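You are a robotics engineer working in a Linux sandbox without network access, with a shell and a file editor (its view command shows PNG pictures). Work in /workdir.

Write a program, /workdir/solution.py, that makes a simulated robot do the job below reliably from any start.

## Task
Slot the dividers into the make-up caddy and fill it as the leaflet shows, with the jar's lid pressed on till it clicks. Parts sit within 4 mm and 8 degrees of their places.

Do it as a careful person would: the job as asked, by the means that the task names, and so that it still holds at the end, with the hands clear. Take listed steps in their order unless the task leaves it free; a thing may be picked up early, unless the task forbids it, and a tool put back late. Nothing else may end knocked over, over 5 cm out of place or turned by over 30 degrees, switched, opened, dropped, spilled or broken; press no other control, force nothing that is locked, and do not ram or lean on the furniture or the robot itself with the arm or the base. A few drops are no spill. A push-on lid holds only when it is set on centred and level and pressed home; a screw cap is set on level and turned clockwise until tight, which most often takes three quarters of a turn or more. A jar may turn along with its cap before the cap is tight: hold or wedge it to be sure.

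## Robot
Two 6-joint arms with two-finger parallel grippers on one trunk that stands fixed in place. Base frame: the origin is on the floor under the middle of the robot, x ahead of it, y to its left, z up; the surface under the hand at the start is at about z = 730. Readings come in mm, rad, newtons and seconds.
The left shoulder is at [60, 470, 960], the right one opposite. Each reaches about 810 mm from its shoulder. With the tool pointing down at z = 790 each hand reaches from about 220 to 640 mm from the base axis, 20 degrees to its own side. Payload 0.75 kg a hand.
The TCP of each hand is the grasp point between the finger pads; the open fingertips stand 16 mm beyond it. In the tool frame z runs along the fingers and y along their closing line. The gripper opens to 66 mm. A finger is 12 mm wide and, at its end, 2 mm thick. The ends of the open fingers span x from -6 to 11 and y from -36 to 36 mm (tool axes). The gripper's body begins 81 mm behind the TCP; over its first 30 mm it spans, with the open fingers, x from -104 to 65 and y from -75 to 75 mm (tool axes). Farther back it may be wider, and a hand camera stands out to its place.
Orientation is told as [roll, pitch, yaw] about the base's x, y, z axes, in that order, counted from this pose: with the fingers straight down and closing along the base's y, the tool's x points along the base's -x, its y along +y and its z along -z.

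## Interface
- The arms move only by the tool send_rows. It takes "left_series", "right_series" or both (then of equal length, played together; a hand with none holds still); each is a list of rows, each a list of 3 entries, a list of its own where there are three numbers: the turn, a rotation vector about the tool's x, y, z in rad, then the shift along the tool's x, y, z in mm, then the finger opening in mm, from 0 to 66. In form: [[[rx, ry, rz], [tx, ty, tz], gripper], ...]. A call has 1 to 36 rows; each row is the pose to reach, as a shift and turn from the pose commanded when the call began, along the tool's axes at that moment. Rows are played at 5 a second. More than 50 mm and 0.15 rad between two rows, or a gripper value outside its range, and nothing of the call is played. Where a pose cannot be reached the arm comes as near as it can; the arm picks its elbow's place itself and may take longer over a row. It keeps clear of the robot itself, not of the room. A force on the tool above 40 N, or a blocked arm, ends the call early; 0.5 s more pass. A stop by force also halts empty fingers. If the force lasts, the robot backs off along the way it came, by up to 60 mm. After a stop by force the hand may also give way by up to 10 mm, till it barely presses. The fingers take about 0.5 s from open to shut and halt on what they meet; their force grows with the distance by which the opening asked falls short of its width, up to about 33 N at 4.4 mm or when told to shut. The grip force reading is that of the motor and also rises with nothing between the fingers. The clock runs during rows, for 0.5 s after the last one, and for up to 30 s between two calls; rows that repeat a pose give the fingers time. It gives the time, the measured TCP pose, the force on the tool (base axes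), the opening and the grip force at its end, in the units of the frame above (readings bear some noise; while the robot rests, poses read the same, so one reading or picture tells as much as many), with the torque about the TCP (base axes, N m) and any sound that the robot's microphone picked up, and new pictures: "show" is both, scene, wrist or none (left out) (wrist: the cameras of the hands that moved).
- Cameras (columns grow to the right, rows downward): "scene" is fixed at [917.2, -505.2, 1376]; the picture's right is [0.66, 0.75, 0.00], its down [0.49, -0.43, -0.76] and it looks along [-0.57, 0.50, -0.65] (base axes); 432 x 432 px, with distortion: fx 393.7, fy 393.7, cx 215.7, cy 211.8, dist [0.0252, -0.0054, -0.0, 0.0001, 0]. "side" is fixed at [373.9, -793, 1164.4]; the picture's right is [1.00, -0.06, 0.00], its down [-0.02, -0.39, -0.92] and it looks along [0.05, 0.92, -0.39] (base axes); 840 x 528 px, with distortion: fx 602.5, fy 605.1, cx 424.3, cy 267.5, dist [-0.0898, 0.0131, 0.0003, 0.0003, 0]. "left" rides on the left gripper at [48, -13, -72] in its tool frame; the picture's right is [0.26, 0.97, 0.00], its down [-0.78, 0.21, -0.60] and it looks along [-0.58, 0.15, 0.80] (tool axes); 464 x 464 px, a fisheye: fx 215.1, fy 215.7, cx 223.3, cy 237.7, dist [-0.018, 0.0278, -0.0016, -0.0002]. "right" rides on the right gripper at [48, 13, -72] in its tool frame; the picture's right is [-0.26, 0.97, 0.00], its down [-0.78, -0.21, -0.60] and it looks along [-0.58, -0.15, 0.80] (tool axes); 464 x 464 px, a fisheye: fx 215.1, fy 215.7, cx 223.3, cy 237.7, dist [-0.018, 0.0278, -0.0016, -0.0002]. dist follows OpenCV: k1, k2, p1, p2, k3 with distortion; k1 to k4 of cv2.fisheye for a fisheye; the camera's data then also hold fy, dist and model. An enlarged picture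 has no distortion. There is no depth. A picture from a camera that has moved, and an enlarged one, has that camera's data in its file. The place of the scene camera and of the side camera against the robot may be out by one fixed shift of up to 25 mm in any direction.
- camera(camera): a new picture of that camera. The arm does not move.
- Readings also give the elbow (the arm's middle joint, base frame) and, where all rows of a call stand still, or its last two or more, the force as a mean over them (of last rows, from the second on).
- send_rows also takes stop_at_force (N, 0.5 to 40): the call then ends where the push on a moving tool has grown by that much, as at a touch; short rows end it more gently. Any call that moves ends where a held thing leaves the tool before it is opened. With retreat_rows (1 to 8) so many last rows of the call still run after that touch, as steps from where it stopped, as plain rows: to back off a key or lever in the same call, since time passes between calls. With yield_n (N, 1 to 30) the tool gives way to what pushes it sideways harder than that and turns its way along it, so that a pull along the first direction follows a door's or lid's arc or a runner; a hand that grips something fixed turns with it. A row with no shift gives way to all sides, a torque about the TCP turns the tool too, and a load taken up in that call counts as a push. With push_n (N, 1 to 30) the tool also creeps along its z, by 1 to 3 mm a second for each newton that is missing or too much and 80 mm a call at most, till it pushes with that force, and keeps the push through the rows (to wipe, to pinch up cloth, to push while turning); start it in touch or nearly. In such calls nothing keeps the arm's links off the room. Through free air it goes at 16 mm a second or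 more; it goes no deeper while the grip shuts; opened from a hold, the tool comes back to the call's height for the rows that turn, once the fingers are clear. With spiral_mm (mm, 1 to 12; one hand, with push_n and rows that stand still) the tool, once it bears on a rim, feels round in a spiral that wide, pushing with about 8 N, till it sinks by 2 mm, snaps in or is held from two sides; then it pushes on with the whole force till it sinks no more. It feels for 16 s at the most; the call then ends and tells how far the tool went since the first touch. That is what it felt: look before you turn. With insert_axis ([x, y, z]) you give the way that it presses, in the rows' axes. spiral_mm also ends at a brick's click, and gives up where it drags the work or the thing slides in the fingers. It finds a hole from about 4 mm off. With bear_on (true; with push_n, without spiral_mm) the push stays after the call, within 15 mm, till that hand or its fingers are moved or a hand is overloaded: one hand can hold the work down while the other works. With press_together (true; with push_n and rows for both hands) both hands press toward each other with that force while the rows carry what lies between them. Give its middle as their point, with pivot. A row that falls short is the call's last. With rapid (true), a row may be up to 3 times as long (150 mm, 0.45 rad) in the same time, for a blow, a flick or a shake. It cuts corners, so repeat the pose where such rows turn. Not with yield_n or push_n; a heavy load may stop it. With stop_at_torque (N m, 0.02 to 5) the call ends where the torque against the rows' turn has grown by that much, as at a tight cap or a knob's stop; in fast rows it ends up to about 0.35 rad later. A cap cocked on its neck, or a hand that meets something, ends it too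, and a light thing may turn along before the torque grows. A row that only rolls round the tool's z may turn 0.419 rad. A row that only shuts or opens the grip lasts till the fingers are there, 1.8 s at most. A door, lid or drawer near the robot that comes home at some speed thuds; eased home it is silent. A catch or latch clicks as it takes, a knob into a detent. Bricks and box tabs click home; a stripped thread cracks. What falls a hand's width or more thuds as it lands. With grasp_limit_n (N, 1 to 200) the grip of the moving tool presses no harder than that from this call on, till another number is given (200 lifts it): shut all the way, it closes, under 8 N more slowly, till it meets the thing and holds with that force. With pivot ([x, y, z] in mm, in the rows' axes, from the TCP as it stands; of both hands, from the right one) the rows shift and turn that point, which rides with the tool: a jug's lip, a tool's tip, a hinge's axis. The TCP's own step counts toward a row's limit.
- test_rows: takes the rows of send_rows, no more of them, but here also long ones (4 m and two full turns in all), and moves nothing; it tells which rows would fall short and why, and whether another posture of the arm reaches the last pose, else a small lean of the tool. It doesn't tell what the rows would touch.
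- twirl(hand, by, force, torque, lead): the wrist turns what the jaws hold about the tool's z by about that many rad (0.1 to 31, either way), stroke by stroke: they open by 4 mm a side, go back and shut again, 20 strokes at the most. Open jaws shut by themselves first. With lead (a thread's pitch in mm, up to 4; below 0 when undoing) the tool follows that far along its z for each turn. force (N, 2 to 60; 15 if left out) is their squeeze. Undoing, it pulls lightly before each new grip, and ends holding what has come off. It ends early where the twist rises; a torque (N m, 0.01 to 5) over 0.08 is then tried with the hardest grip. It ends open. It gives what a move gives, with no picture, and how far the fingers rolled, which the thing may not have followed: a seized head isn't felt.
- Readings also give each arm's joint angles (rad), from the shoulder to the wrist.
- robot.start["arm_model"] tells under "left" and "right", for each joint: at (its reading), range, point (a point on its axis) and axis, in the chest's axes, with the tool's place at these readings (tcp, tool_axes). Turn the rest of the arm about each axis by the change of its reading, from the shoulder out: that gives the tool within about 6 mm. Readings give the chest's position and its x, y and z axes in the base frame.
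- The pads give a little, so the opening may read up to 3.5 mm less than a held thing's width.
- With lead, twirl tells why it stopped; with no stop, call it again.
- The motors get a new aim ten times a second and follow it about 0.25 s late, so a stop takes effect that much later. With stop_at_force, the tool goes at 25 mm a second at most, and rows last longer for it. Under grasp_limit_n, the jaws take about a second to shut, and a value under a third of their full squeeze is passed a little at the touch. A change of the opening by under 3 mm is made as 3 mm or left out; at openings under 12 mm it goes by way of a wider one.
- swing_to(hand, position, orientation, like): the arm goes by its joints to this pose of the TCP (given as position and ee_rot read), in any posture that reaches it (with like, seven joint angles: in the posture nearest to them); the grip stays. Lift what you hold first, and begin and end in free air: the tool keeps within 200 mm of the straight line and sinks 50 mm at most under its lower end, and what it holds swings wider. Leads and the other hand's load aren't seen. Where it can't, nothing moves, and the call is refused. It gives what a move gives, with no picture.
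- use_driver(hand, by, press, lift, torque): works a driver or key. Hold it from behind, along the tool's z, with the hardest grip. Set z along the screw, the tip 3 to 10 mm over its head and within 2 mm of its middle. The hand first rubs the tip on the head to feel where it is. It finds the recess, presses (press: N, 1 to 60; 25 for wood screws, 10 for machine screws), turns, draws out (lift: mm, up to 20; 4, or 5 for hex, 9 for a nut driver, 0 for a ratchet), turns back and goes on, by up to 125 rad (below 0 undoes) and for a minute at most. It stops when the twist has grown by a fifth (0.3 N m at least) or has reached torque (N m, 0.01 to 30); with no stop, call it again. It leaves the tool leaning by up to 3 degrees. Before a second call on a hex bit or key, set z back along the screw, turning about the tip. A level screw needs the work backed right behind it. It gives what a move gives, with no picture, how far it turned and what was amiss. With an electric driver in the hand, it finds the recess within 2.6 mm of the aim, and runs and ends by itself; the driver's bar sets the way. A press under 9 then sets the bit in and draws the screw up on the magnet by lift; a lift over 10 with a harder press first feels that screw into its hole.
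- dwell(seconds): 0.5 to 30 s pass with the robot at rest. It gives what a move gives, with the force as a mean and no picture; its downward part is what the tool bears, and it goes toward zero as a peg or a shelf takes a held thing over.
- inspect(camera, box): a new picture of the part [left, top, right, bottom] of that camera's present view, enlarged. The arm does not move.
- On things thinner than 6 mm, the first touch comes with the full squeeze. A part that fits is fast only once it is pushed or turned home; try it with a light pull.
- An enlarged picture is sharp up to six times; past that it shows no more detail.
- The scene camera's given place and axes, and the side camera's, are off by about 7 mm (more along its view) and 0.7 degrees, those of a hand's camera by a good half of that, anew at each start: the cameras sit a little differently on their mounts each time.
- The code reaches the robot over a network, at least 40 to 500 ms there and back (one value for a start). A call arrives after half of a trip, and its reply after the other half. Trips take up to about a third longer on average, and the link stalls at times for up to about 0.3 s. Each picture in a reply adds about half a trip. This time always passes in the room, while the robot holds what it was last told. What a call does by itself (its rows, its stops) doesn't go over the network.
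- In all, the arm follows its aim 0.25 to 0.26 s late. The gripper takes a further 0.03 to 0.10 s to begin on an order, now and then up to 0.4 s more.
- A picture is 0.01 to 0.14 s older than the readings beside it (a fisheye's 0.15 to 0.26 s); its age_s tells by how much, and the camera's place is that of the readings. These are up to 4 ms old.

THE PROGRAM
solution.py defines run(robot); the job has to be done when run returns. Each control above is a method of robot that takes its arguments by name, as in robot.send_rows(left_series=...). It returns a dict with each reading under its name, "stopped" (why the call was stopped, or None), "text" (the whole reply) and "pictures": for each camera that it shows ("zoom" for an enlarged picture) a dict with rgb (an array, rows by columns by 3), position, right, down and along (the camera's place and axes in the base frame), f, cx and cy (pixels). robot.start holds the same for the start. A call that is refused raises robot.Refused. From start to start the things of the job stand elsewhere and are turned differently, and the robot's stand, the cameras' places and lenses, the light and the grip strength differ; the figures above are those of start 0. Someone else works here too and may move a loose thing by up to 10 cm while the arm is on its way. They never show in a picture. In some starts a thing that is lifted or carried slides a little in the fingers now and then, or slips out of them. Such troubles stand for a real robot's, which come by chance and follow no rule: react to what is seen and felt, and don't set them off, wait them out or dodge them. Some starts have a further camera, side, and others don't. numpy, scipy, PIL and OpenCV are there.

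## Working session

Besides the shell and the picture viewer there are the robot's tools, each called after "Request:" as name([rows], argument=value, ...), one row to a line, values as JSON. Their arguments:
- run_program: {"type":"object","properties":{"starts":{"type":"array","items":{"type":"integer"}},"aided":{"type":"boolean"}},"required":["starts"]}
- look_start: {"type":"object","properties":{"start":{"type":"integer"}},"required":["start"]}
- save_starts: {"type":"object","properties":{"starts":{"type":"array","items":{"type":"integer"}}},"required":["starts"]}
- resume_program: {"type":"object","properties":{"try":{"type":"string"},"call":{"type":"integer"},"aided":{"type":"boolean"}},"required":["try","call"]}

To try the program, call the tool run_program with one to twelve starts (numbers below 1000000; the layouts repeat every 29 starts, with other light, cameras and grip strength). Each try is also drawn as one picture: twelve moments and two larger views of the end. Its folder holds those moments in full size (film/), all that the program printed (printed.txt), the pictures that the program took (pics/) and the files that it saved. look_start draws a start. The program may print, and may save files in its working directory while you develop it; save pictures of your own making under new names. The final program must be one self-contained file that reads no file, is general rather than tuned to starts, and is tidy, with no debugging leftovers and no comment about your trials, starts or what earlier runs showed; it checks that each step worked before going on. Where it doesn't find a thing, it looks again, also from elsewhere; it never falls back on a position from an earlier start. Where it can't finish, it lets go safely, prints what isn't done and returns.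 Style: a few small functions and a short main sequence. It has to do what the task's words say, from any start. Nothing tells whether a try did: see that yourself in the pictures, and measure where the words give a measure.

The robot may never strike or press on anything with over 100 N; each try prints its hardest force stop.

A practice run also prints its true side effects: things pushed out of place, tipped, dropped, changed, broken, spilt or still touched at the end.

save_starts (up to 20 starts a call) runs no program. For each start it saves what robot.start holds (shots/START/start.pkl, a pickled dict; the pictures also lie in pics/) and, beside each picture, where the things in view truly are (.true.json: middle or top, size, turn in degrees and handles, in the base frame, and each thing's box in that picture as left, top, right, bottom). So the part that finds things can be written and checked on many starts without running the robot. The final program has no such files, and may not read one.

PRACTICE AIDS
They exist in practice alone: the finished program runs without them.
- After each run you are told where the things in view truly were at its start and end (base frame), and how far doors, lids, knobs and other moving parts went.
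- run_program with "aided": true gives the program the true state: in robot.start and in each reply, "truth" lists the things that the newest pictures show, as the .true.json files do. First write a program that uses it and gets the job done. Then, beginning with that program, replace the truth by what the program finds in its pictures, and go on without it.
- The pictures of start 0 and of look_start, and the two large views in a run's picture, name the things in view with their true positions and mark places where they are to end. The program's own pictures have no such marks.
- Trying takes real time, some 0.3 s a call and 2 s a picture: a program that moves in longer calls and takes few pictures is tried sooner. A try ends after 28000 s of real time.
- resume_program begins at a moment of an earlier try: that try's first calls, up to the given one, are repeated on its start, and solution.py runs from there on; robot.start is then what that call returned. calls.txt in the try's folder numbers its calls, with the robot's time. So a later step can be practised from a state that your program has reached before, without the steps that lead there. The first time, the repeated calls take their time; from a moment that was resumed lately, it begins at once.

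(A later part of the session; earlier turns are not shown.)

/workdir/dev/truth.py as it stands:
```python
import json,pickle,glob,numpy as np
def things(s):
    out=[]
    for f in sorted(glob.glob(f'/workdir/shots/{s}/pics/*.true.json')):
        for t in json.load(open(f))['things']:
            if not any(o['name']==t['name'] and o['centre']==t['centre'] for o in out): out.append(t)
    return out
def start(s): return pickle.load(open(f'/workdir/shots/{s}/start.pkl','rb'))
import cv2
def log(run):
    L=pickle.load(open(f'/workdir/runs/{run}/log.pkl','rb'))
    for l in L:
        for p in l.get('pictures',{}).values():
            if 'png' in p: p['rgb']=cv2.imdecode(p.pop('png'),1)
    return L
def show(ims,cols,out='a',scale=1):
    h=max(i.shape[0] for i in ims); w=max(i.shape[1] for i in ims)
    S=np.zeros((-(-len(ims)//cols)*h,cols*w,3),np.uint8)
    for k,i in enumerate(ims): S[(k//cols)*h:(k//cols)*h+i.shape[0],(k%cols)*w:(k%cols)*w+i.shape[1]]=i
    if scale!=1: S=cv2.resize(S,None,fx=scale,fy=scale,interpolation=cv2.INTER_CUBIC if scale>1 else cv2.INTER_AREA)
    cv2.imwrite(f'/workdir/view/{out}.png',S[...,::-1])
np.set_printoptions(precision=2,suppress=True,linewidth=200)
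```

```bash
cd /workdir; cat src/g_*.py src/h_*.py src/i_*.py
```

```text
# ---------------------------------------------------------------- the work bench

LOOKOUTS = np.array([(300, -50, 270), (330, 130, 240), (120, 120, 240), (100, -50, 240)])
WIDE = (14, 8, 4, 2, 1.2)
RACKED = [("short divider", shift(-218) @ turn(z=np.pi / 2)), ("short divider", shift(-268) @ turn(z=np.pi / 2)),
          ("handle divider", shift(-318) @ turn(z=np.pi / 2)), ("blusher brush", shift(325, 115))]
LOOSE = ["toner bottle", "brush stand", "jar lid", "lipstick holder", "cotton pad jar", "cold cream jar",
         "cologne bottle"] + ["gold lipstick"] * 4


def leeway(thing):
    """How far a resting thing may lie from where it was last seen."""
    if tilt(thing.pose) > 4 * DEG:
        return spread((1.5, 1.5, 0.5), 1.5)
    size = {"board": 0.01, "socket": 0.01, "tray": 0.6}.get(thing.name, 1.5)
    return spread((size, size, 0.01), (0.01, 0.01, size / 2))


class Bench:
    """Both arms and all that stands on the table, in the board's frame."""

    def __init__(self, robot):
        self.pictures = robot.start["pictures"]
        base = inverse(find_board(self.pictures.values()))
        self.arms = [Arm(robot, name, base) for name in ("left", "right")]
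        self.scenery = [Thing(name, SHAPES[name]) for name in ("trunk", "leaflet", "table", "rack")]
        self.fixtures = [Thing(name, SHAPES[name]) for name in ("board", "tray", "socket")]
        (self.trunk, leaflet, *_), (self.board, self.tray, _) = self.scenery, self.fixtures
        self.trunk.pose, self.tray.pose = base, shift(y=45)
        self.lost = [leaflet] + [Thing(name, SHAPES[name]) for name in LOOSE]
        self.parts = [Thing(name, SHAPES[name], at) for name, at in RACKED] + self.lost[1:]
        self.seated, self.haunts = {}, {}
        self.first_shots = [(arm, self.pictures[arm.name], arm.joints) for arm in self.arms]

    def calibrate(self, shots):
        """Finds the board, the cameras' mounts and the arms' errors for the first time."""
        self.trunk.pose = inverse(find_board([*self.pictures.values()] + [picture for _, picture, _ in shots]))
        for arm in self.arms:
            arm.base = self.trunk.pose
            arm.find_mount([picture for taker, picture, _ in shots if taker is arm])
        for arm, picture, joints in shots:
            arm.doubt = arm.doubt + FIRST_DOUBT / 10
            self.register(arm, picture, joints, WIDE)

    def known(self, things):
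        """Those of some things that rest at a known place."""
        return [thing for thing in things if thing not in self.lost + [arm.load for arm in self.arms]]

    def obstacles(self, but=None):
        return [thing for thing in self.known(self.scenery + self.fixtures + self.parts) if thing is not but]

    def other(self, arm):
        return self.arms[arm is self.arms[0]]

    def carrier(self):
        return next((arm for arm in self.arms if arm.load), None)

    def register(self, arm, picture, joints, blurs=(7, 3, 1.2)):
        """Fits a picture's camera and the resting things that it shows. Returns the view and each thing's match."""
        other, things = self.other(arm), self.known(self.fixtures + self.parts)
        cover = self.known(self.scenery) + [other.body()] + ([other.load.moved(other.tool() @ other.hold)] if other.load else [])
        for attempt in range(4):
            view, twins = arm.view(picture, joints), [thing.moved(thing.pose, leeway(thing)) for thing in things]
            view.pose = nudged(view.pose, DICE.multivariate_normal(np.zeros(6), view.cov) * (attempt > 1))
            matches = fit([view], twins, cover, WIDE if attempt else blurs)
            if matches[view].share > 0.55:
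                arm.learn(view, matches[view].cov, joints)
                for thing, twin in zip(things, twins):
                    if matches[twin].share > 0.45 and matches[twin].count > 20:
                        thing.pose = twin.pose
                for part, step in self.seated.items():
                    part.pose = step.goal() if step.play < 1 else part.pose
                view.cov = 4 * matches[view].cov
                break
            arm.forget(1)
        else:
            view = arm.view(picture, joints)
        return view, {thing: matches[twin] for thing, twin in zip(things, twins)}

    def tour(self):
        """Pictures from above the whole table, each time from somewhat different places."""
        shots = []
        for arm in self.arms:
            self.park(self.other(arm))
            arm.opening = 0 if arm.load else 66
            for point in LOOKOUTS * (-arm.side, 1, 1) + DICE.uniform(-25, 25, (4, 3)) * (1, 1, 0):
                self.travel(arm, arm.over(point))
                shots.append((arm, arm.snap(), arm.joints))
        self.park(arm)
        return shots

    def survey(self):
        """Checks that all parts are where they were, and looks for those that are not, in up to three tours."""
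        views = []
        for _ in range(3):
            views, shots = views[-4:], self.first_shots + self.tour()
            if self.first_shots:
                self.first_shots = []
                self.calibrate(shots)
            for arm, picture, joints in shots:
                arm.forget(1)
                views.append(self.register(arm, picture, joints, (4, 2, 1.2))[0])
            for part in self.known(self.parts):
                match = check(views, part, part.pose, self.obstacles(part))
                if match.share < (0.3 if part in self.seated else 0.45) and match.count > 30:
                    self.lost.append(part)
            for part, at in [(part, at) for part in self.lost for at in self.haunts.get(part, ())]:
                if part in self.lost and check(views, part, at, self.obstacles()).share > 0.6:
                    part.pose = at
                    self.lost.remove(part)
            for thing in search(views, self.lost, self.obstacles()) if self.lost else ():
                self.lost.remove(thing)
                self.seated.pop(thing, None)
            if not self.lost:
                return

    def look(self, arm):
        return self.register(arm, arm.snap(), arm.joints)

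    def examine(self, arm, part):
        """Finds a part's whole pose, as seen from one arm and checked from the other, also where it has slid."""
        other, carrier, (own, _) = self.other(arm), self.carrier(), self.look(arm)
        tool = (carrier or arm).tool()
        start = tool @ carrier.hold if carrier else part.pose
        second, _ = self.register(other, other.zoom(part.moved(start).corners()), other.joints)
        second.cov, own.cov = second.cov + spread(0.3, 0.03), spread(1e-3, 1e-4)
        own.riders, second.riders, best = (), (), (-1, None, None)
        cover = self.obstacles(part) + [arm.body(), other.body()]
        for slide in np.linspace(0, 1, 20)[:, None] ** 0.5 * DICE.normal(size=(20, 6)) * (6, 0, 8, 0, 0.3, 0):
            slid = tool @ nudged(shift(*PADS), slide) @ shift(*-PADS) @ inverse(tool) @ start
            twin = part.moved(slid, spread((2, 1, 2), (0.7, 3, 0.7), tool))
            matches = fit([copy.copy(own), copy.copy(second)], [twin], cover, (8, 4, 2, 1.2))
            best = max(best, (matches[twin].share - 0.04 * slide.any(), twin.pose, matches), key=lambda option: option[0])
            if best[0] > 0.68:
                break
        self.dbg = [f"{m.share:.2f}/{m.count}" for m in best[2].values()], *list(best[2])[1:], start
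        if best[0] < 0.35:
            raise Trouble(f"the {part.name} cannot be made out")
        part.pose = best[1]
        if carrier:
            carrier.hold = inverse(tool) @ part.pose

    def watch(self, arm, tool):
        """Brings the other arm's camera to where it sees best this arm's load at a tool pose."""
        watcher, part = self.other(arm), arm.load.moved(tool @ arm.hold)
        x, y, _ = part.centre() - apply(watcher.base, watcher.shoulder[:3, 3])
        heading, lean = np.mgrid[-45:46:15, 30:61:15].reshape(2, -1) * DEG
        tools = (shift(*part.centre()) @ turn(z=np.arctan2(y, x) + heading) @ turn(y=-lean)
                 @ shift(z=220) @ turn(y=np.pi + 12 * DEG) @ shift(x=-30))
        watcher.opening, watcher.exit = 66, watcher.outward
        costs = strain(watcher, tools) + (35 - self.clearance(watcher, tools))
        cover = self.obstacles() + [arm.body().moved(tool)]
        for index, eye in enumerate((tools @ watcher.mount)[:, :3, 3]):
            lines = apply(part.pose, part.feelers) - eye
            hidden = trace(cover, eye, unit(lines))[0] < norm(lines, axis=1)
            costs[index] += 4 * hidden.mean() - 1.5 * abs(unit(lines[0]) @ tool[:3, 1])
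        self.travel(watcher, watcher.solve(tools[costs.argmin()]))
        self.look(watcher)

    def clearance(self, arm, tools):
        """How clear a hand and its load are of everything else at some tool poses."""
        points = hand_feelers(arm.opening, arm.opening, arm.side)
        if arm.load:
            points = np.vstack([hand_feelers(arm.grip.width, arm.grip.opening, arm.side), apply(arm.hold, arm.load.feelers)])
        other = self.other(arm)
        return clearance(apply(tools, points), self.obstacles() + [other.body()] + [other.load] * bool(other.load), 35.0)

    def travel(self, arm, goal):
        """Goes to some joint angles, on a way that is high enough to keep clear of everything."""
        ends, options = arm.tool(np.array([arm.aim, goal])), []
        for level in range(60, 341, 40):
            stops = [arm.aim, *arm.solve(shift(z=(level - ends[:, 2, 3]).clip(0)) @ ends).clip(LOWEST, HIGHEST), goal]
            path = np.vstack([np.linspace(a, b, int(14 * np.abs(b - a).max()) + 2)[1:] for a, b in zip(stops, stops[1:])])
            options.append((((35 - self.clearance(arm, arm.tool(path))) ** 3).sum() + 2 * level, path))
        arm.follow(min(options, key=lambda option: option[0])[1], FAST)
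        arm.settle()

    def park(self, arm):
        home = arm.over(LOOKOUTS[0] * (-arm.side, 1, 1) if arm.load else apply(arm.base, (300, 450 * arm.side, 1030)))
        if norm(home - arm.aim) > 0.3:
            self.travel(arm, home)

    def standoff(self, arm, tool, out):
        """The nearest pose along a way out at which the hand and its load are well clear."""
        tools = shift(*np.outer(out, np.arange(20, 141, 10))) @ tool
        return tools[np.r_[self.clearance(arm, tools[:-1]) > 16, True].argmax()]

    def retreat(self, arm):
        arm.line(self.standoff(arm, arm.tool(), arm.exit), BRISK)


# ---------------------------------------------------------------- skills

def misfit(part, goal):
    """How far a part is from a pose: the largest shift of its lower corners, at the best of its spins."""
    corners = part.moved(pose()).corners().clip(max=(999, 999, 50))
    if len(spins(part.name)) > 4:
        corners = corners * UP
    return norm(apply(part.pose, corners) - apply(goal @ spins(part.name), corners), axis=2).max(1).min()


def past_fingers(tool, out):
    """The direction nearest to a way out in which open fingers slide past what is between them."""
    return unit(out - tool[:3, 1] * (out @ tool[:3, 1]))


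def let_go(bench, arm, out):
    arm.load, arm.exit = None, past_fingers(arm.tool(), out)
    arm.set_jaws(arm.grip.opening)
    bench.retreat(arm)


def sight(bench, arm, part, least):
    """Looks at the part that is to be taken, and returns how far it is from where it was expected."""
    expected = part.pose
    if bench.carrier():
        bench.examine(arm, part)
    elif bench.look(arm)[1][part].share < least:
        raise Trouble(f"the {part.name} is not where it was")
    return misfit(part, expected)


def reach(bench, route):
    """Brings open fingers round a part. Returns the arm."""
    part, giver = route.part, bench.carrier()
    for _ in range(3):
        cost, arm, grip, grasp, out = route.grasp(giver)
        if cost == np.inf:
            raise Trouble(f"no hand can get at the {part.name}")
        if not giver:
            bench.park(bench.other(arm))
        arm.grip, arm.opening, arm.exit = grip, grip.opening, past_fingers(part.pose @ grasp, out)
        bench.travel(arm, arm.solve(bench.standoff(arm, part.pose @ grasp, arm.exit)))
        if sight(bench, arm, part, 0.4) < 6:
            break
    arm.approach(shift(*-10 * arm.exit) @ bench.standoff(arm, part.pose @ grasp, arm.exit), arm.exit, 1.5)
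    arm.line(part.pose @ grasp, BRISK)
    sight(bench, arm, part, 0.25)
    if norm(offset(arm.tool(), part.pose @ grasp)[:3]) > 2:
        arm.settle(0.7)
        arm.approach(part.pose @ grasp, arm.exit, 1.5)
    return arm


def take(bench, route):
    """Takes hold of a part where it rests, or out of the other hand."""
    part, giver, arm = route.part, bench.carrier(), reach(bench, route)
    hold = inverse(arm.tool()) @ part.pose
    arm.set_jaws(0)
    if not arm.grips():
        raise Trouble(f"the fingers shut to {arm.width} mm on the {part.name}")
    arm.load, arm.exit, arm.hold = part, UP, shift(y=-apply(hold, (arm.grip.x, 0, arm.grip.z))[1]) @ hold
    arm.clicked = False
    bench.seated.pop(part, None)
    if giver:
        let_go(bench, giver, giver.outward)
        bench.park(giver)
    else:
        bench.haunts[part] = part.pose, route.step.goal()


def lower(arm, target, force, clicks=False):
    """Lowers the load to a pose, and pushes harder, up to a force, till it is there or has clicked."""
    tool = target @ inverse(arm.hold)
    arm.line(tool, SLOW)
    for push in range(3, force + 1, 3):
        if arm.force[2] > 33 or (arm.clicked if clicks else arm.tool()[2, 3] < tool[2, 3] + 2):
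            break
        arm.push(push)


def enter(bench, arm, step):
    """Lines the load up over its seat and feeds it in. Returns whether it got past the rim."""
    rim, *stops = step.stops
    arm.approach(step.goal(rim + 3) @ inverse(arm.hold), UP, 2)
    bench.examine(arm, step.part)
    if misfit(step.part, step.goal(rim + 3)) > step.play:
        arm.approach(step.goal(rim + 3) @ inverse(arm.hold), UP, step.play)
    for height in stops:
        lower(arm, step.goal(height), min(step.force, 6))
        bench.examine(arm, step.part)
        if misfit(step.part, step.goal(height - 1)) > 4 + step.play:
            return False
        arm.settle(0.5)
    return True


def press_home(bench, arm, step):
    """Takes the load down to the bottom of its seat. Returns whether it is seen, or for the lid heard, to be home."""
    clicks = step.part.name == "jar lid"
    for _ in range(1 if clicks else 2):
        lower(arm, step.goal(-1), step.force, clicks)
        arm.push(0)
        bench.examine(arm, step.part)
        if arm.clicked if clicks else (step.part.corners() - step.part.moved(step.goal()).corners())[:, 2].mean() < 1.5:
            return True
    return False


def centre(bench, arm, step):
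    """Slides the seated load, and with it what it sits in, to its very place."""
    for _ in range(4):
        place = bench.seated[step.base].goal() @ step.seat if step.base in bench.seated else step.goal()
        if misfit(arm.load, place) < 1.8:
            return
        arm.settle(0.7)
        arm.line(shift(*(place - arm.load.pose)[:3, 3]) @ arm.tool(), SLOW)
        bench.examine(arm, arm.load)


def put(bench, arm, step):
    """Feeds the load into its seat, and tries afresh where it catches."""
    for _ in range(6):
        if enter(bench, arm, step) and press_home(bench, arm, step):
            return
        arm.line(step.goal(step.stops[0] + 10) @ inverse(arm.hold), BRISK)
        arm.settle()
    raise Trouble(f"the {step.part.name} does not go into its place")


def leave(bench, arm, step):
    """Lets go of a seated part and checks that it has stayed."""
    let_go(bench, arm, UP)
    bench.examine(arm, step.part)
    if misfit(step.part, step.goal()) > 2.5 + step.play:
        raise Trouble(f"the {step.part.name} has not stayed in its place")
    middle = shift(*step.part.middle)
    step.part.pose = upright(step.part.pose @ middle) @ inverse(middle)
    step.part.pose[2, 3] = step.goal()[2, 3]
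    bench.seated[step.part] = step


def carry(bench, route):
    """Brings the load into its seat, by way of the mat or the other hand where need be."""
    part = route.part
    bench.retreat(bench.carrier())
    for leg in range(8):
        arm = bench.carrier()
        cost, kind, at = route.next_stop(arm, bench.other(arm), 3 * leg)
        if cost == np.inf:
            break
        bench.park(bench.other(arm))
        if kind == "air":
            bench.travel(arm, arm.solve(at @ inverse(arm.hold)))
            bench.look(arm)
            part.pose = arm.tool() @ arm.hold
            take(bench, route)
            continue
        step = route.step if kind == "goal" else Step(part, bench.board, at)
        arm.hold = arm.hold @ inverse(at) @ step.goal()
        at_rim = step.goal(step.stops[0]) @ inverse(arm.hold)
        bench.travel(arm, arm.solve(bench.standoff(arm, at_rim, UP)))
        bench.watch(arm, at_rim)
        bench.examine(arm, part)
        if norm(offset(at_rim, step.goal(step.stops[0]) @ inverse(arm.hold))[:3]) > 5:
            continue
        put(bench, arm, step)
        if kind == "goal":
            return
        leave(bench, arm, step)
        take(bench, route)
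        bench.retreat(bench.carrier())
    raise Trouble(f"no way was found for the {part.name}")


def move(bench, step):
    """Does one step. A part that is in its seat already is only pressed home and centred."""
    part = step.part
    if part in bench.lost or step.base in bench.lost:
        raise Trouble(f"the {part.name} or its place is not to be seen")
    route = Route(bench.arms, step, bench.obstacles(part))
    if not bench.carrier():
        take(bench, route)
    part.pose = bench.carrier().tool() @ bench.carrier().hold
    sunk = misfit(part, step.goal()) < 15 and abs((part.pose - step.goal())[2, 3]) < 3
    if sunk:
        bench.watch(bench.carrier(), bench.carrier().tool())
    if not (sunk and press_home(bench, bench.carrier(), step)):
        carry(bench, route)
    centre(bench, bench.carrier(), step)
    leave(bench, bench.carrier(), step)


def take_stock(bench):
    """Notes what the hands still hold, gets them clear, and looks over the table."""
    for arm in sorted((arm for arm in bench.arms if arm.grip), key=lambda arm: bool(arm.load)):
        arm.set_jaws(arm.opening)
        if arm.load and not arm.grips():
            bench.lost.append(arm.load)
            arm.load = None
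        if arm.opening == 0 and not arm.load:
            arm.set_jaws(arm.grip.opening)
        bench.retreat(arm)
    bench.survey()


# ---------------------------------------------------------------- the job

PASSES = 10


def leaflet_steps(bench):
    first, second, handle, brush, toner, stand, lid, holder, jar, cream, cologne, *lipsticks = bench.parts

    def groove(part, side):
        return Step(part, bench.tray, shift(38 * side, 0, 6) @ turn(z=np.pi / 2), (26, 20, 10), 0.7, 12)

    def cell(part, column, row):
        return Step(part, bench.tray, shift(76 * column, 35.5 * row, 6), (36, 28, 8), 1.2)

    return [groove(first, 1), groove(second, -1),
            Step(handle, bench.tray, shift(z=6), (36, 29, 22, 12), 0.7, 12),
            cell(toner, 0, 1), cell(jar, 1, 1), cell(stand, -1, 1),
            Step(lid, jar, shift(z=52.5), (6,), 0.7, 45), Step(brush, stand, shift(z=14), (42, 36, 18), 0.8),
            cell(holder, -1, -1), cell(cream, 1, -1), cell(cologne, 0, -1)] + [
        Step(lipstick, holder, shift(x, y, 26), (26, 20, 10), 0.6, 6) for lipstick, (x, y) in zip(lipsticks, WELLS)]


def undone(bench, steps):
    return [step for step in steps
            if bench.seated.get(step.part) is not step or step.part in bench.lost or misfit(step.part, step.goal()) > 3.4]


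def plan(bench, steps):
    things = bench.obstacles()
    in_sight = [step for step in steps if step.part in things and step.base in things]
    return clearing(bench.arms, things, bench.board, in_sight) + steps


def give_up(bench, steps):
    """Puts back what a hand still holds, and tells what is not done."""
    with suppress(Trouble):
        take_stock(bench)
        if bench.carrier():
            part = bench.carrier().load
            move(bench, Step(part, bench.board, bench.haunts[part][0], (36, 28, 8)))
        for arm in bench.arms:
            bench.park(arm)
    print("Not done:", ", ".join(step.part.name for step in undone(bench, steps)) or "the last check")


def run(robot):
    bench = Bench(robot)
    steps, queue = leaflet_steps(bench), []
    for _ in range(PASSES):
        try:
            take_stock(bench)
            queue = queue if bench.carrier() else plan(bench, undone(bench, steps))
            if not queue:
                print("The caddy is complete.")
                return
            while queue:
                move(bench, queue[0])
                queue.pop(0)
        except Trouble as trouble:
            print("Setback:", trouble)
    give_up(bench, steps)
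```

```bash
cd /workdir/dev; cat build.sh z_dev.py st.py cases.py t33.py t34.py sub.py
```

```text
#!/bin/bash
# build.sh            -> final file;  build.sh dev [state.pkl] [extra.py] -> with harness
cd /workdir
if [ "$1" = dev ]; then
  ( echo "import os; os.environ['OPENBLAS_NUM_THREADS']='1'"; cat src/*.py; echo "RESUME='${2:+/workdir/runs/$2}'"; cat dev/z_dev.py $3 ) > solution.py
else cat src/*.py > solution.py; fi
python -m py_compile solution.py && rm -rf __pycache__


# ================= development harness =================
import pickle, os, traceback
cv2.setNumThreads(1)
np.set_printoptions(precision=1, suppress=True, linewidth=220)
class Dev: quiet=False; costs=''; text=''; calls=0; log=None; rec=None; t=0; pics=0; truth=None; overlay=True; bench=None
def say(*a): Dev.quiet or print(f'[{Dev.calls} {Dev.t:.0f}s c{time.process_time():.0f}]',*a,file=Dev.log,flush=True)
def short(t): return t.name.replace('cotton ','').replace('cold ','').replace('lipstick holder','holder').replace('brush stand','stand').replace('jar lid','lid').split()[0][:5]
def six(o): return f'{o[:3]}{o[3:]/DEG}'
class Recorder:
    def __init__(s,robot):
        s.robot=robot; s.start=robot.start; s.Refused=robot.Refused; s.keep('start',{},robot.start)
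    def keep(s,name,kw,r):
        Dev.text=r['text']; Dev.t=r.get('time_s',Dev.t); Dev.truth=r.get('truth',Dev.truth)
        if Dev.rec:
            d=dict(r); d['pictures']={k:{**{a:b for a,b in p.items() if a!='rgb'},'png':cv2.imencode('.png',p['rgb'])[1]} for k,p in r.get('pictures',{}).items()}
            pickle.dump((name,kw,d),Dev.rec); Dev.rec.flush()
    def __getattr__(s,name):
        def call(**kw):
            r=getattr(s.robot,name)(**kw); Dev.calls+=1; s.keep(name,kw,r); return r
        return call
def wrap(owner,name,after=None,before=None):
    f=owner[name] if isinstance(owner,dict) else getattr(owner,name)
    def g(*a,**k):
        pre=before(*a,**k) if before else None
        r=f(*a,**k)
        if after: after(r,pre,*a,**k)
        return r
    owner.__setitem__(name,g) if isinstance(owner,dict) else setattr(owner,name,g)
def overlay(view,things,others,tag):
    if not Dev.overlay: return
    k=2 if view.fisheye else 1; im=cv2.resize(view.rgb,None,fx=k,fy=k,interpolation=cv2.INTER_CUBIC)
    e=Edges(view,things,others,3); p,m,w=e.match(things,0.9)
    for u,ww in zip(e.pixels,w): cv2.circle(im,tuple((((u+.5)*k-.5)*16).round().astype(int).tolist()),20,(0,255,0) if ww>0.12 else (255,0,0),-1,cv2.LINE_AA,4)
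    os.makedirs('ov',exist_ok=True); cv2.imwrite(f'ov/{Dev.calls}{tag}.jpg',im[...,::-1])
def _sent(r,pre,arm,commands):
    extra=[l for l in Dev.text.split('\n') if not l.startswith(('time_s','left_','right_','chest','left joints','right joints'))]
    say(f'   {arm.name[0]} {len(commands)}r at',arm.tool()[:3,3],'off',six(offset(arm.tool(arm.aim),arm.tool())),'F',np.array(arm.force),'w',arm.width,*extra)
wrap(Arm,'send',_sent)
def _reg(r,pre,b,arm,picture,joints,*blurs):
    v,m=r; cam,poses=pre; n=sum(x.count for x in m.values()); sh=sum(x.share*(x.count+1) for x in m.values())/(n+1)
    mv=lambda t:offset(poses[t],t.pose)[:3]
    say(f'  look {arm.name[0]}{"" if v.fisheye else " zoom"} {sh:.2f}/{n}',six(offset(cam,v.pose)),' '.join(f'{short(t)} {m[t].share:.2f}/{m[t].count}'+(str(mv(t)) if norm(mv(t))>1.2 else '') for t in m if m[t].count>15 and (m[t].share<.6 or norm(mv(t))>1.2)))
    if joints is arm.joints: overlay(v,list(m),b.known(b.scenery),'')
wrap(Bench,'register',_reg,lambda b,arm,p,j,*bl:(arm.tool(j)@arm.mount,{t:t.pose for t in b.fixtures+b.parts}))
def _exam(r,pre,b,arm,part):
    ms,own,second,start=b.dbg
    say('  exam',*ms[1:],six(offset(start,part.pose)),'part at',part.pose[:3,3],'tilt',part.pose[:2,2]/DEG,'yaw %.1f'%(np.arctan2(part.pose[1,0],part.pose[0,0])/DEG))
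    for v,tag in ((own,'a'),(second,'b')): overlay(v,list({part,*b.known(b.fixtures+b.parts)}),b.known(b.scenery)+[a.body() for a in b.arms],tag)
wrap(Bench,'examine',_exam)
wrap(Bench,'survey',lambda r,pre,b,*a:say('SURVEY lost',[t.name for t in b.lost],' '.join(f'{short(t)}{t.pose[:3,3].round().astype(int)}'+(f't{tilt(t.pose)/DEG:.0f}' if tilt(t.pose)>.03 else '') for t in b.parts+b.scenery[1:2]+[b.tray])))
wrap(Route,'grasp',lambda r,pre,R,*a:say(f' grasp {R.part.name} cost {r[0]:.1f}',r[1].name,r[2],'lean %.0f'%np.degrees(np.arctan2(-r[3][2,0],-r[3][2,2]))))
wrap(Route,'next_stop',lambda r,pre,R,*a:say(f' next {r[1]} cost {r[0]:.1f}',r[2][:3,3]))
class Saver(pickle.Pickler):
    def persistent_id(s,o): return 'ROBOT' if isinstance(o,Recorder) else o.__name__ if isinstance(o,type) and globals().get(o.__name__) is o else None
def _move(b,step):
    Dev.bench=b; say('MOVE',step.part.name,'to',step.base.name)
    b.dbg=None
    with open(f'state{Dev.calls}.pkl','wb') as f: Saver(f).dump(b)
wrap(globals(),'move',lambda r,pre,b,step:say('DONE',step.part.name,'in',step.base.name,(inverse(step.goal())@step.part.pose)[:3,3],'tray',b.tray.pose[:2,3]),_move)
wrap(globals(),'check',lambda r,pre,v,t,at,k:say('  check',short(t),at[:3,3],f'{r.share:.2f}/{r.count}') if r.share<.65 else 0)
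wrap(globals(),'enter',lambda r,pre,*a:say(' ENTER',r))
wrap(globals(),'press_home',lambda r,pre,*a:say(' HOME',r))
def _quiet(*a): Dev.quiet=True
def _planned(r,pre,*a): Dev.quiet=False; say('PLAN',*[short(s.part)+('^' if s.base.name=='board' else '') for s in r],Dev.costs); Dev.costs=''
wrap(globals(),'plan',_planned,_quiet)
def _diff(r,pre,arms,things,steps): Dev.costs+=f" {short(steps[-1].part)}{'^' if steps[-1].base.name=='board' else ''}:{r:.1f}"
wrap(globals(),'difficulty',_diff)
def _trouble(s,why): say('TROUBLE',why); Exception.__init__(s,why)
Trouble.__init__=_trouble
def load_state(path,robot):
    class Loader(pickle.Unpickler):
        def persistent_load(s,n): return robot if n=='ROBOT' else globals()[n]
    b=Loader(open(path,'rb')).load()
    for t in b.scenery+b.fixtures+b.parts: at=t.pose; t.__dict__.clear() if False else None; t.__dict__.pop('skin',0); t.__dict__.pop('feelers',0); t.__init__(t.name,SHAPES[t.name],at)
    return b
real_run=run
def run(robot,record=True):
    Dev.log=Dev.log or open('log.txt','w'); Dev.rec=open('rec.pkl','wb') if record else None
    robot=Recorder(robot)
    if RESUME:
        def init(b,robot): b.__dict__.update(load_state(RESUME,robot).__dict__)
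        Bench.__init__=init; Dev.calls=int(RESUME.split('state')[-1][:-4])
    try: real_run(robot)
    except Exception: say(traceback.format_exc()); print(traceback.format_exc()[-600:])
    print(f'calls {Dev.calls} t {Dev.t:.0f} cpu {time.process_time():.0f}')
"""loading saved benches with the current code"""
from replay import *
import io,lab
def revive(f,robot=None):
    class Loader(pickle.Unpickler):
        def persistent_load(s,n): return robot if n=='ROBOT' else None if n=='NONE' else getattr(lab,n)
    o=Loader(f).load(); b=o[0] if isinstance(o,tuple) else o
    for t in b.scenery+b.fixtures+b.parts: at=t.pose; t.__dict__.pop('skin',0); t.__dict__.pop('feelers',0); t.__init__(t.name,SHAPES[t.name],at)
    return o
def state(run,n,robot=None): return revive(open(f'/workdir/runs/{run}/state{n}.pkl','rb'),robot)
def states(run): return sorted(int(f.split('state')[-1][:-4]) for f in glob.glob(f'/workdir/runs/{run}/state*.pkl'))
def runs(p): return sorted(os.path.basename(d) for d in glob.glob(f'/workdir/runs/{p}*'))
class Tape:
    """a robot that plays a record back from call i on, whatever moves are asked for"""
    class Refused(Exception): pass
    def __init__(s,run,i=0): s.R=records(run); s.start=unpack(s.R[0][2]); s.i=i
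    def send_rows(s,**kw):
        j=s.i
        while j+1<len(s.R) and s.R[j+1][0]=='send_rows': j+=1
        return next(s.R[k][2] for k in range(j,-1,-1) if s.R[k][0] in ('send_rows','start'))
    def camera(s,camera,box=None):
        s.i+=1
        while s.R[s.i][0]=='send_rows': s.i+=1
        assert s.R[s.i][1]['camera']==camera; return unpack(s.R[s.i][2])
    inspect=camera
def spy(name):
    calls=[]; f=getattr(lab,name)
    def g(*a,**k): r=f(*a,**k); calls.append((a,r)); return r
    setattr(lab,name,g); return calls
"""python cases.py RUN : replays each move of a run with its own code; saves the bench before each examine / sight -> RUN/cases.pkl"""
import sys,os,io,pickle,cv2,time,re
run_=sys.argv[1]; D=f'/workdir/runs/{run_}'; os.makedirs(f'/tmp/rp_{run_}',exist_ok=True); os.chdir(f'/tmp/rp_{run_}'); time.sleep=lambda s:None
exec(open(f'{D}/solution.py').read())
Dev.overlay=False; Dev.log=open('log.txt','w'); F=open(f'{D}/rec.pkl','rb'); R=[]
while True:
    try: R.append(pickle.load(F))
    except EOFError: break
def un(r): return {**r,'pictures':{k:{**p,'rgb':cv2.imdecode(p['png'],1)} for k,p in r['pictures'].items()}}
class Replay(Recorder):
    class Refused(Exception): pass
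    def __init__(s): s.start=un(R[0][2])
    def __getattr__(s,name):
        def call(**kw):
            if name=='send_rows':
                (k,rows),=kw.items(); j=Dev.calls+1
                while R[j][0]==name:
                    if k in R[j][1] and R[j][1][k][0][2]==rows[0][2]: Dev.calls=j; break
                    j+=1
                return next(R[j][2] for j in range(Dev.calls,0,-1) if R[j][0]==name)
            while R[Dev.calls+1][0]=='send_rows':
                Dev.calls+=1; [a.read(R[Dev.calls][2]) for a in b.arms if a.name+'_series' in R[Dev.calls][1]]
            Dev.calls+=1; assert R[Dev.calls][0]==name and R[Dev.calls][1]['camera']==kw['camera']; return un(R[Dev.calls][2])
        return call
out=[]
class Lean(Saver):
    def persistent_id(s,o): return 'NONE' if isinstance(o,(Block,Drum,View)) or isinstance(o,np.ndarray) and o.size>400 else super().persistent_id(o)
def keep(kind):
    def f(b,*a):
        buf=io.BytesIO(); Lean(buf).dump((b,*a)); out.append((kind,next(j for j in range(Dev.calls,len(R)) if R[j+1][0]!='send_rows'),buf.getvalue()))
    return f
wrap(Bench,'examine',None,keep('examine')); wrap(globals(),'sight',None,keep('sight')); bad=0
for m in re.finditer(r'^\[(\d+) .*MOVE (.*) to (.*)',open(f'{D}/log.txt').read(),re.M):
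    if m[3]=='board': continue
    Dev.calls=int(m[1]); b=load_state(f'{D}/state{m[1]}.pkl',Replay())
    st=[s for s in leaflet_steps(b) if s.part.name==m[2] and (s.part not in b.seated or s.part.name not in ('short divider','gold lipstick'))]
    try: move(b,st[0])
    except Exception: bad+=1
with open(f'{D}/cases.pkl','wb') as f:
    for o in out: pickle.dump(o,f)
print(run_,len(out),'bad',bad)
"""python t33.py TAG RUN... : examine on saved cases; error of the part's middle in its base's frame -> /tmp/ex_TAG_RUN.pkl"""
from st import *
def cases(run):
    with open(f'/workdir/runs/{run}/cases.pkl','rb') as f:
        while True:
            try: yield pickle.load(f)
            except EOFError: return
if __name__=='__main__':
  only=os.environ.get('ONLY','')
  for run in sys.argv[2:]:
    T=Tape(run); out=[]; Bi=inverse(true_board(T.start['truth']))
    for kind,n,blob in cases(run):
        if kind!='examine': continue
        T.i=n; b,arm,part=revive(io.BytesIO(blob),T)[:3]
        if only not in part.name or norm(arm.tool()[:2,3]-(0,45))>130: continue
        try: b.examine(arm,part)
        except Trouble: print(run,n,'trouble'); continue
        except AssertionError: continue
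        tr=T.R[T.i][2]['truth']; cs=[(apply(Bi,np.array(t['centre'])),t['tilt']) for t in tr if t['name']==part.name]
        if not cs: continue
        c,tl=min(cs,key=lambda c:norm(c[0]-part.centre()))
        out.append((part.name,n,part.centre()-c,tilt(part.pose)/DEG-tl,bool(b.carrier()),b.dbg[0][0]))
    pickle.dump(out,open(f'/tmp/ex_{sys.argv[1]}_{run}.pkl','wb'))
import pickle,glob,sys,numpy as np
np.set_printoptions(precision=2,suppress=True)
for tag in sys.argv[1:]:
    D={}
    for f in glob.glob(f'/tmp/ex_{tag}_*'):
        o=pickle.load(open(f,'rb')); base=pickle.load(open(f.replace(f'ex_{tag}_','ex_old_'),'rb')) if glob.glob(f.replace(f'ex_{tag}_','ex_old_')) else o; m=np.median([x[2] for x in base],0)*(1,1,0)
        for x in o: D.setdefault(x[0],[]).append((*(x[2]-m),x[3],x[4],int(f.split('start')[1][:-4]),x[1],float(x[5].split('/')[0])))
    for n,v in sorted(D.items()):
        v=np.array(v); r=np.hypot(v[:,0],v[:,1]); free=v[:,4]==0
        print(tag,f'{n:16s}{len(v):4d} mean',v[:,:3].mean(0),'sd',v[:,:4].std(0),f'r95 {np.percentile(r,95):.1f} free max {r[free].max():.1f} share {v[:,7].mean():.2f} worst',*[f'{v[i,5]:.0f}:{v[i,6]:.0f}={r[i]:.1f}' for i in np.argsort(-r)[:3]])
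def sub(p,*pairs):
    p='/workdir/'+(p if '/' in p else 'src/'+p); s=open(p).read()
    for a,b in zip(pairs[::2],pairs[1::2]):
        assert s.count(a)==1,(p,a,s.count(a)); s=s.replace(a,b)
    open(p,'w').write(s)
```

```bash
cd /workdir/dev; cat lab.py replay.py; cp -r ../src /tmp/src_a; (SRC=/tmp/src_a python t33.py new 013_start{0,1,5} > /tmp/t33a.txt 2>&1 &) ; SRC=/tmp/src_a python t33.py new 013_start{11,20,22}; sleep 20; cat /tmp/t33a.txt; python t34.py old new
```

```text
import os; os.environ['OPENBLAS_NUM_THREADS']='1'
import glob,time,sys
from truth import *
import truth
for _f in sorted(glob.glob(os.environ.get('SRC','/workdir/src')+'/*.py')): exec(compile(open(_f).read(),_f,'exec'))
def campose(c): return pose(np.c_[c['right'],c['down'],c['along']],c['position'])
def ortho(T): return pose(Rotation.from_matrix(T[:3,:3]).as_matrix(),T[:3,3])
def true_board(T):
    A=[];B=[]
    for t in T:
        loc={'handle divider':(-318,0),'jar lid':(275,10),'blusher brush':(325,115),'purple work board':(0,0),'caddy tray':(0,45)}.get(t['name'])
        if loc: A.append(loc);B.append(t['centre'][:2])
    A=np.array(A)@[1,1j];B=np.array(B)@[1,1j]
    r=np.sum((B-B.mean())*np.conj(A-A.mean())); r/=abs(r); c=B.mean()-r*A.mean()
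    return shift(c.real,c.imag,740)@turn(z=np.angle(r))
def true_things(s):
    T=truth.things(s); B=true_board(T)
    out=[Thing('board',SHAPES['board'],B),Thing('tray',SHAPES['tray'],B@shift(0,45,0))]
    for t in T:
        if t['name'] in SHAPES and t['tilt']==0:
            out.append(Thing(t['name'],SHAPES[t['name']],shift(*t['centre'][:2],t['foot_top_z'][0])@turn(z=t['yaw']*DEG)))
    for t in out: t.cov=spread((.4,.4,.02),(.02,.02,.3))
    out[0].cov=spread(.01,.001)
    return out,[Thing('table',SHAPES['table'],B)]
def draw(view,things,others,k=2):
    im=cv2.resize(view.rgb,None,fx=k,fy=k,interpolation=cv2.INTER_CUBIC)
    e=Edges(view,things,others,3); p,m,w=e.match(things,0.9)
    for u,ww in zip(e.pixels,w): cv2.circle(im,tuple((((u+.5)*k-.5)*16).round().astype(int).tolist()),16,(0,255,0) if ww>0.12 else (255,0,0),-1,cv2.LINE_AA,4)
    return im
"""replay a recorded run through the current code as far as calls agree: from replay import *"""
from world import *
import pickle
def records(run):
    out=[]
    with open(f'/workdir/runs/{run}/rec.pkl','rb') as f:
        while True:
            try: out.append(pickle.load(f))
            except EOFError: return out
def unpack(r):
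    r=dict(r); r['pictures']={k:{**p,'rgb':cv2.imdecode(p['png'],1)} for k,p in r['pictures'].items()}; return r
class Replay:
    class Refused(Exception): pass
    def __init__(s,run): s.R=records(run); s.start=unpack(s.R[0][2]); s.i=0
    def __getattr__(s,name):
        def call(**kw):
            s.i+=1; assert s.R[s.i][0]==name,(s.i,name,s.R[s.i][0]); return unpack(s.R[s.i][2])
        return call
time.sleep=lambda s:None
np.set_printoptions(precision=1, suppress=True, linewidth=220)
old blusher brush     43 mean [-0.38  0.42  0.56] sd [0.48 0.36 0.49 0.31] r95 1.4 free max 0.5 share 0.73 worst 0:301=1.6 1:500=1.6 0:288=1.4
old brush stand       55 mean [ 1.32  0.43 -0.29] sd [1.42 1.07 1.06 1.63] r95 4.5 free max 6.1 share 0.65 worst 5:239=6.5 5:290=6.1 5:278=4.9
old cold cream jar    38 mean [-0.1   0.24  0.24] sd [0.4  0.64 0.39 0.42] r95 1.7 free max 2.0 share 0.58 worst 5:457=2.0 5:453=1.8 5:443=1.7
old cologne bottle    39 mean [ 0.03 -0.24  0.14] sd [0.41 0.38 0.29 0.2 ] r95 0.9 free max 0.9 share 0.79 worst 20:409=1.0 22:443=0.9 22:435=0.9
old cotton pad jar    39 mean [ 0.17  0.09 -0.07] sd [0.56 0.51 1.05 0.4 ] r95 1.2 free max 1.1 share 0.75 worst 20:203=2.2 0:187=1.8 0:205=1.1
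old gold lipstick    190 mean [-0.05 -0.38  0.47] sd [0.85 0.68 0.57 1.4 ] r95 2.3 free max 2.1 share 0.78 worst 1:803=3.0 1:800=2.7 1:724=2.6
old handle divider    71 mean [-0.18  0.28  0.07] sd [0.51 0.35 0.4  0.42] r95 1.2 free max 0.6 share 0.78 worst 1:133=1.5 1:109=1.4 1:197=1.4
old jar lid           25 mean [-0.07  0.22  0.25] sd [0.62 0.39 0.41 0.21] r95 1.6 free max 0.9 share 0.83 worst 1:483=1.9 1:467=1.7 1:470=1.2
old lipstick holder   39 mean [-0.23  0.16  0.25] sd [0.39 0.37 0.31 0.24] r95 1.0 free max 0.7 share 0.92 worst 0:335=1.1 11:395=1.0 11:399=1.0
old short divider     87 mean [ 0.03 -0.01  0.67] sd [0.71 0.5  1.06 1.07] r95 1.5 free max 1.6 share 0.73 worst 0:48=1.7 1:48=1.6 11:67=1.6
old toner bottle      41 mean [ 0.18 -0.18  0.28] sd [0.35 0.49 0.41 0.36] r95 1.2 free max 1.3 share 0.78 worst 20:157=1.3 22:205=1.3 0:155=1.2
new blusher brush     36 mean [-0.42  0.38  0.54] sd [0.57 0.43 0.49 0.33] r95 1.7 free max 0.5 share 0.72 worst 1:518=1.9 1:500=1.7 0:301=1.7
new brush stand       41 mean [0.01 0.35 0.23] sd [0.56 0.5  0.52 0.58] r95 1.4 free max 1.2 share 0.62 worst 1:387=1.8 11:276=1.5 1:390=1.4
new cold cream jar    32 mean [-0.18  0.12  0.24] sd [0.37 0.44 0.53 0.41] r95 0.9 free max 0.5 share 0.72 worst 11:427=2.2 0:376=1.0 11:444=0.9
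new cologne bottle    33 mean [ 0.03 -0.32  0.08] sd [0.4  0.34 0.27 0.2 ] r95 0.9 free max 0.9 share 0.79 worst 20:409=0.9 1:602=0.9 22:443=0.9
new cotton pad jar    33 mean [ 0.05  0.1  -0.16] sd [0.72 0.6  0.51 0.41] r95 1.4 free max 1.2 share 0.75 worst 20:203=3.5 0:187=1.8 0:205=1.2
new gold lipstick    163 mean [ 0.2  -0.38  0.45] sd [0.7  0.62 0.5  1.49] r95 2.0 free max 2.1 share 0.78 worst 1:803=3.0 1:800=2.7 1:742=2.6
new handle divider    64 mean [-0.23  0.28  0.04] sd [0.5  0.37 0.38 0.44] r95 1.3 free max 0.6 share 0.77 worst 1:133=1.5 1:109=1.4 1:197=1.4
new jar lid           21 mean [-0.14  0.28  0.19] sd [0.63 0.39 0.39 0.16] r95 1.7 free max 0.9 share 0.83 worst 1:483=1.9 1:467=1.7 1:470=1.2
new lipstick holder   33 mean [-0.22  0.14  0.25] sd [0.41 0.36 0.31 0.25] r95 1.0 free max 0.7 share 0.93 worst 0:335=1.1 11:399=1.1 11:395=1.0
new short divider     73 mean [0.09 0.05 0.7 ] sd [0.71 0.5  1.13 1.1 ] r95 1.5 free max 1.6 share 0.72 worst 0:48=1.7 1:48=1.6 11:107=1.6
new toner bottle      35 mean [ 0.12 -0.11  0.24] sd [0.35 0.51 0.44 0.38] r95 1.3 free max 1.3 share 0.79 worst 20:157=1.4 20:153=1.4 22:205=1.3
```

```bash
cd /workdir/dev; sleep 30; python t34.py new | grep -E 'stand|lipstick |cream'; python - <<'E'
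import pickle,numpy as np
np.set_printoptions(precision=1,suppress=True)
for s in (1,0,5):
  o=pickle.load(open(f'/tmp/ex_new_013_start{s}.pkl','rb')); print(s,np.median([x[2] for x in o],0))
  for x in o:
    if 'gold' in x[0] and s==1: print(x[1],x[2],'%.1f'%x[3],x[4],x[5])
E
cat ov.py; cat lc.sh lg.sh
```

```text
new brush stand       54 mean [0.16 0.24 0.19] sd [0.59 0.53 0.47 0.55] r95 1.5 free max 1.6 share 0.65 worst 1:387=1.8 5:290=1.6 11:276=1.5
new cold cream jar    38 mean [-0.2   0.2   0.27] sd [0.38 0.47 0.5  0.41] r95 1.0 free max 1.4 share 0.72 worst 11:427=2.2 5:457=1.4 5:453=1.0
new gold lipstick    190 mean [-0.01 -0.36  0.45] sd [0.85 0.61 0.48 1.4 ] r95 2.1 free max 2.1 share 0.78 worst 1:803=3.0 1:800=2.7 1:742=2.6
new lipstick holder   39 mean [-0.23  0.16  0.25] sd [0.39 0.36 0.31 0.24] r95 1.0 free max 0.7 share 0.92 worst 0:335=1.1 11:399=1.1 11:395=1.0
1 [0.  0.3 0.2]
630 [0.7 0.1 0.6] 1.2 True 0.75/344
633 [ 0.4 -0.2 -0. ] -0.7 True 0.76/317
638 [ 0.4  0.5 -0.1] -0.6 True 0.78/273
641 [0.3 0.2 0.5] 0.4 True 0.74/252
645 [0.3 0.5 1. ] 1.0 True 0.65/226
648 [-0.3 -0.2  0.8] 1.3 True 0.70/229
651 [1.1 0.9 1.3] 1.1 True 0.67/224
654 [0.2 0.9 1.3] 0.4 True 0.65/223
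657 [0.7 0.7 1.3] 0.4 True 0.67/225
661 [-0.5  0.4  0.5] 0.4 False 0.85/245
675 [-0.2  0.6  0.8] 0.6 True 0.76/348
679 [ 0.2 -0.5  0.6] -1.6 True 0.71/312
686 [ 0.4 -0.5  1.1] -1.8 True 0.78/270
689 [ 0.2 -0.1  1.2] -1.3 True 0.79/239
693 [-0.3 -0.5  0.9] -1.7 True 0.76/229
696 [ 0.3 -0.3  0.8] -1.2 True 0.74/230
700 [0.7 0.1 0.5] 0.5 False 0.84/245
713 [ 0.6 -0.4  0.5] 1.3 True 0.71/341
716 [ 0.6 -0.6  0.4] 0.3 True 0.71/290
721 [ 1.2 -0.7 -0.3] -0.6 True 0.74/248
724 [ 0.9 -1.6  0. ] -0.4 True 0.67/236
730 [ 1.6 -1.   0.7] 2.0 True 0.73/223
733 [ 1.4 -1.   0.7] 2.2 True 0.70/220
736 [ 1.4 -0.9  0.9] 2.2 True 0.71/219
739 [ 1.8 -1.7  0.7] 2.1 True 0.70/221
742 [ 1.8 -1.7  0.8] 2.1 True 0.70/218
746 [ 1.7 -1.1  0.3] 0.3 False 0.82/238
760 [ 0.7 -0.4 -0.1] 1.1 True 0.78/340
763 [ 0.6 -0.8  1.1] -0.3 True 0.65/299
772 [ 0.9 -1.2  0.6] -0.6 True 0.56/252
776 [ 0.6 -0.8 -0.1] -0.4 True 0.66/296
782 [ 0.6 -0.6  0.6] -0.3 True 0.69/235
785 [ 1.1 -1.7  1.8] 0.4 True 0.64/219
791 [ 2.  -1.3  1.4] 0.3 True 0.61/203
794 [ 2.3 -0.5  1.8] 1.0 True 0.63/208
797 [ 1.4 -1.1  1.6] 0.7 True 0.60/217
800 [ 2.  -1.7  1.5] -0.4 True 0.63/208
803 [ 1.7 -2.3  1.7] -0.1 True 0.60/211
807 [ 1.  -0.9  0.2] 0.4 False 0.88/228
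0 [0.  0.1 0.3]
5 [-0.1  0.1  0.4]
import sys,cv2,numpy as np
# ov.py run size cols call...
run,size,cols=sys.argv[1],int(sys.argv[2]),int(sys.argv[3]); ims=[]
for c in sys.argv[4:]:
    r=run
    if ':' in c: r,c=c.split(':')
    im=cv2.imread(f'/workdir/runs/{r}/ov/{c}.jpg'); im=cv2.resize(im,(size,size),interpolation=cv2.INTER_AREA); cv2.putText(im,c,(5,20),0,.7,(0,255,255),2); ims.append(im)
while len(ims)%cols: ims.append(ims[0]*0)
cv2.imwrite('/workdir/view/a.png',np.vstack([np.hstack(ims[i:i+cols]) for i in range(0,len(ims),cols)]))
#!/bin/bash
# lc.sh RUN from to : very condensed log
/workdir/dev/lg.sh $1 $2 $3 | sed -E 's/exam ([^ ]+ [^ ]+) .*part at/exam \1/; s/\]\[[^]]*\] F/] F/; s/ stops so far.*//' | cut -c1-110
#!/bin/bash
# lg.sh RUN from to : condensed log
awk -v a=$2 -v b=$3 '{n=substr($1,2)+0} n>=a && n<=b' /workdir/runs/$1/log.txt | grep -v "${4:- look }" | sed -E 's/^\[([0-9]+) [^]]*\] +/\1 /; s/\[ +/[/g; s/ +\]/]/g; s/  +/ /g' | cut -c1-190
```

```bash
cd /workdir/dev; cat t31.py; cat t21.py; cat t29.py; cat world.py
```

```text
from st import *
S=[]
def fake_search(views,things,known): S.append(views); return list(things)
lab.search=fake_search
for r in ['013_start1','013_start5','013_start17','013_start20','013_start3']:
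    s=int(r.split('start')[1]); B=true_board(truth.things(s)); b=Bench(Tape(r)); b.survey(); views=S[-1]
    P=np.array([(185,300,800),(185,-300,800)])
    l,rr=[a.ends(a.errors)[0][:3,3] for a in b.arms]; b.trunk.pose=shift(*(l+rr)[:2]/2,-740)@turn(z=np.arctan2(*(rr-l)[:2]*(1,-1)))@shift(-60)
    e0=(apply(B@b.trunk.pose,P)-P)[:,0]
    b.trunk.cov=spread((8,.1,float(sys.argv[1])),(.01,.01,1),b.trunk.pose); m=fit(views,[b.trunk],[b.scenery[2],b.board],(8,4,2,1.2))[b.trunk]
    print(r,e0,(apply(B@b.trunk.pose,P)-P)[:,::2].T.ravel(),m.share,m.count)
truth.show([draw(v,[b.trunk],[b.scenery[2],b.board],1) for v in views[2:]],4,'a')
from world import *
class Stub: pass
def carry(arms,step,obst):
    p=step.part; o=''; R=Route(arms,step,obst); giver=None
    for leg in range(5):
        c,arm,grip,G,outd=R.grasp(giver); arm.hold=inverse(G); arm.grip=grip
        if c==np.inf: return o+'FAIL',99
        if leg==0: c0=c
        lean=np.degrees(np.arctan2(-G[2,0],-G[2,2]))
        c2,kind,at=R.next_stop(arm,arms[arm is arms[0]],3*leg); p.pose=at
        o+=f'{arm.name[0]}{GRIPS[p.name].index(grip)}:{lean:.0f}'+(f'({c:.0f})' if c>4 else '')
        if c2==np.inf: return o+'STUCK',99
        if kind=='goal': return o+(f'<{c2:.0f}>' if c2>4 else ''),c0
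        giver=arm if kind=='air' else None; o+='~' if giver else '_'
        arm.joints=arm.solve(p.pose@G); arm.width=grip.width
    return o+'LOOP',99
ORDER=os.environ.get('ORDER')
for s in map(int,sys.argv[1:]):
    Bi,fixed,parts=world(s); r=Stub(); r.start=truth.start(s); b=Bench(r); t0=time.time()
    for a in b.arms: a.base=Bi
    b.trunk.pose=Bi; b.scenery[1].pose=fixed[4].pose; b.lost=[]
    for p in b.parts:
        q=next((q for q in parts if q.name==p.name),None)
        if q: p.pose=q.pose; parts.remove(q)
        else: b.lost.append(p)
    steps=[x for x in leaflet_steps(b) if x.part not in b.lost]
    if ORDER: steps=[steps[int(c,16)] for c in ORDER if int(c,16)<len(steps)]
    out=[]; total=0; queue=plan(b,steps); t1=time.time()-t0
    for st in queue:
        o,c=carry(b.arms,st,b.obstacles(st.part)); st.part.pose=st.goal(); total+=c
        if c>6 or st.base is b.board or '<' in o: out.append(st.part.name.replace('lipstick h','h').replace('brush s','s')[:3]+('^' if st.base is b.board else ' ')+o)
    print(s,f'{t1:.0f}s sum {total:.0f}',' | '.join(out),flush=True)
from world import *
import lab
d0=difficulty
def d(arms,things,steps):
    r=d0(arms,things,steps); l=steps[-1]
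    if r>8 or l.base.name=='board': print('   ',l.part.name,l.part.pose[:3,3].round(),round(tilt(l.part.pose)/DEG),'base',apply(inverse(arms[0].base),l.part.pose[:3,3]).round(),l.base.name,l.seat[:2,3],round(r,1))
    return r
lab.difficulty=d
exec(open('t21.py').read())
from lab import *
NAMES=['short divider']*2+['handle divider','cotton pad jar','toner bottle','brush stand','jar lid','blusher brush','cold cream jar','cologne bottle','lipstick holder']+['gold lipstick']*4
def true_pose(t,Bi):
    th=Thing(t['name'],SHAPES[t['name']]); c=apply(Bi,np.array(t['centre'],float)); yaw=t['yaw']*DEG+np.arctan2(Bi[1,0],Bi[0,0])
    if t['tilt']==0: return shift(c[0],c[1],t['foot_top_z'][0]-740)@turn(z=yaw)
    d=np.array([np.sign(c[0]),0,0]) if abs(c[0])-360>abs(c[1])-160 else np.array([0,np.sign(c[1]),0])
    if t['tilt']>45:
        e=np.array([np.cos(yaw),np.sin(yaw),0]); d=e*np.sign(e@d)
    return shift(*c)@turn(*(np.cross(UP,d)*t['tilt']*DEG))@turn(z=yaw)@shift(*-th.middle)
def world(s):
    T=truth.things(s)
    if s+29<40:
        for t in truth.things(s+29):
            if not any(o['name']==t['name'] and norm(np.subtract(o['centre'],t['centre']))<15 for o in T): pass
    Bi=inverse(true_board(T)); parts=[]
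    for n in dict.fromkeys(NAMES):
        ps=[Thing(n,SHAPES[n],true_pose(t,Bi)) for t in T if t['name']==n]
        parts+=sorted(ps,key=lambda p:-p.pose[0,3])
    ly=260
    for p in parts:
        if p.name=='toner bottle' and tilt(p.pose)>1: ly=p.centre()[1]+(52 if s%29!=21 else 10)
    fixed=[Thing(n,SHAPES[n],p) for n,p in (('table',pose()),('trunk',Bi),('board',pose()),('socket',pose()),('leaflet',shift(0,ly,-10)),('tray',shift(0,45)))]
    return Bi,fixed,parts
```

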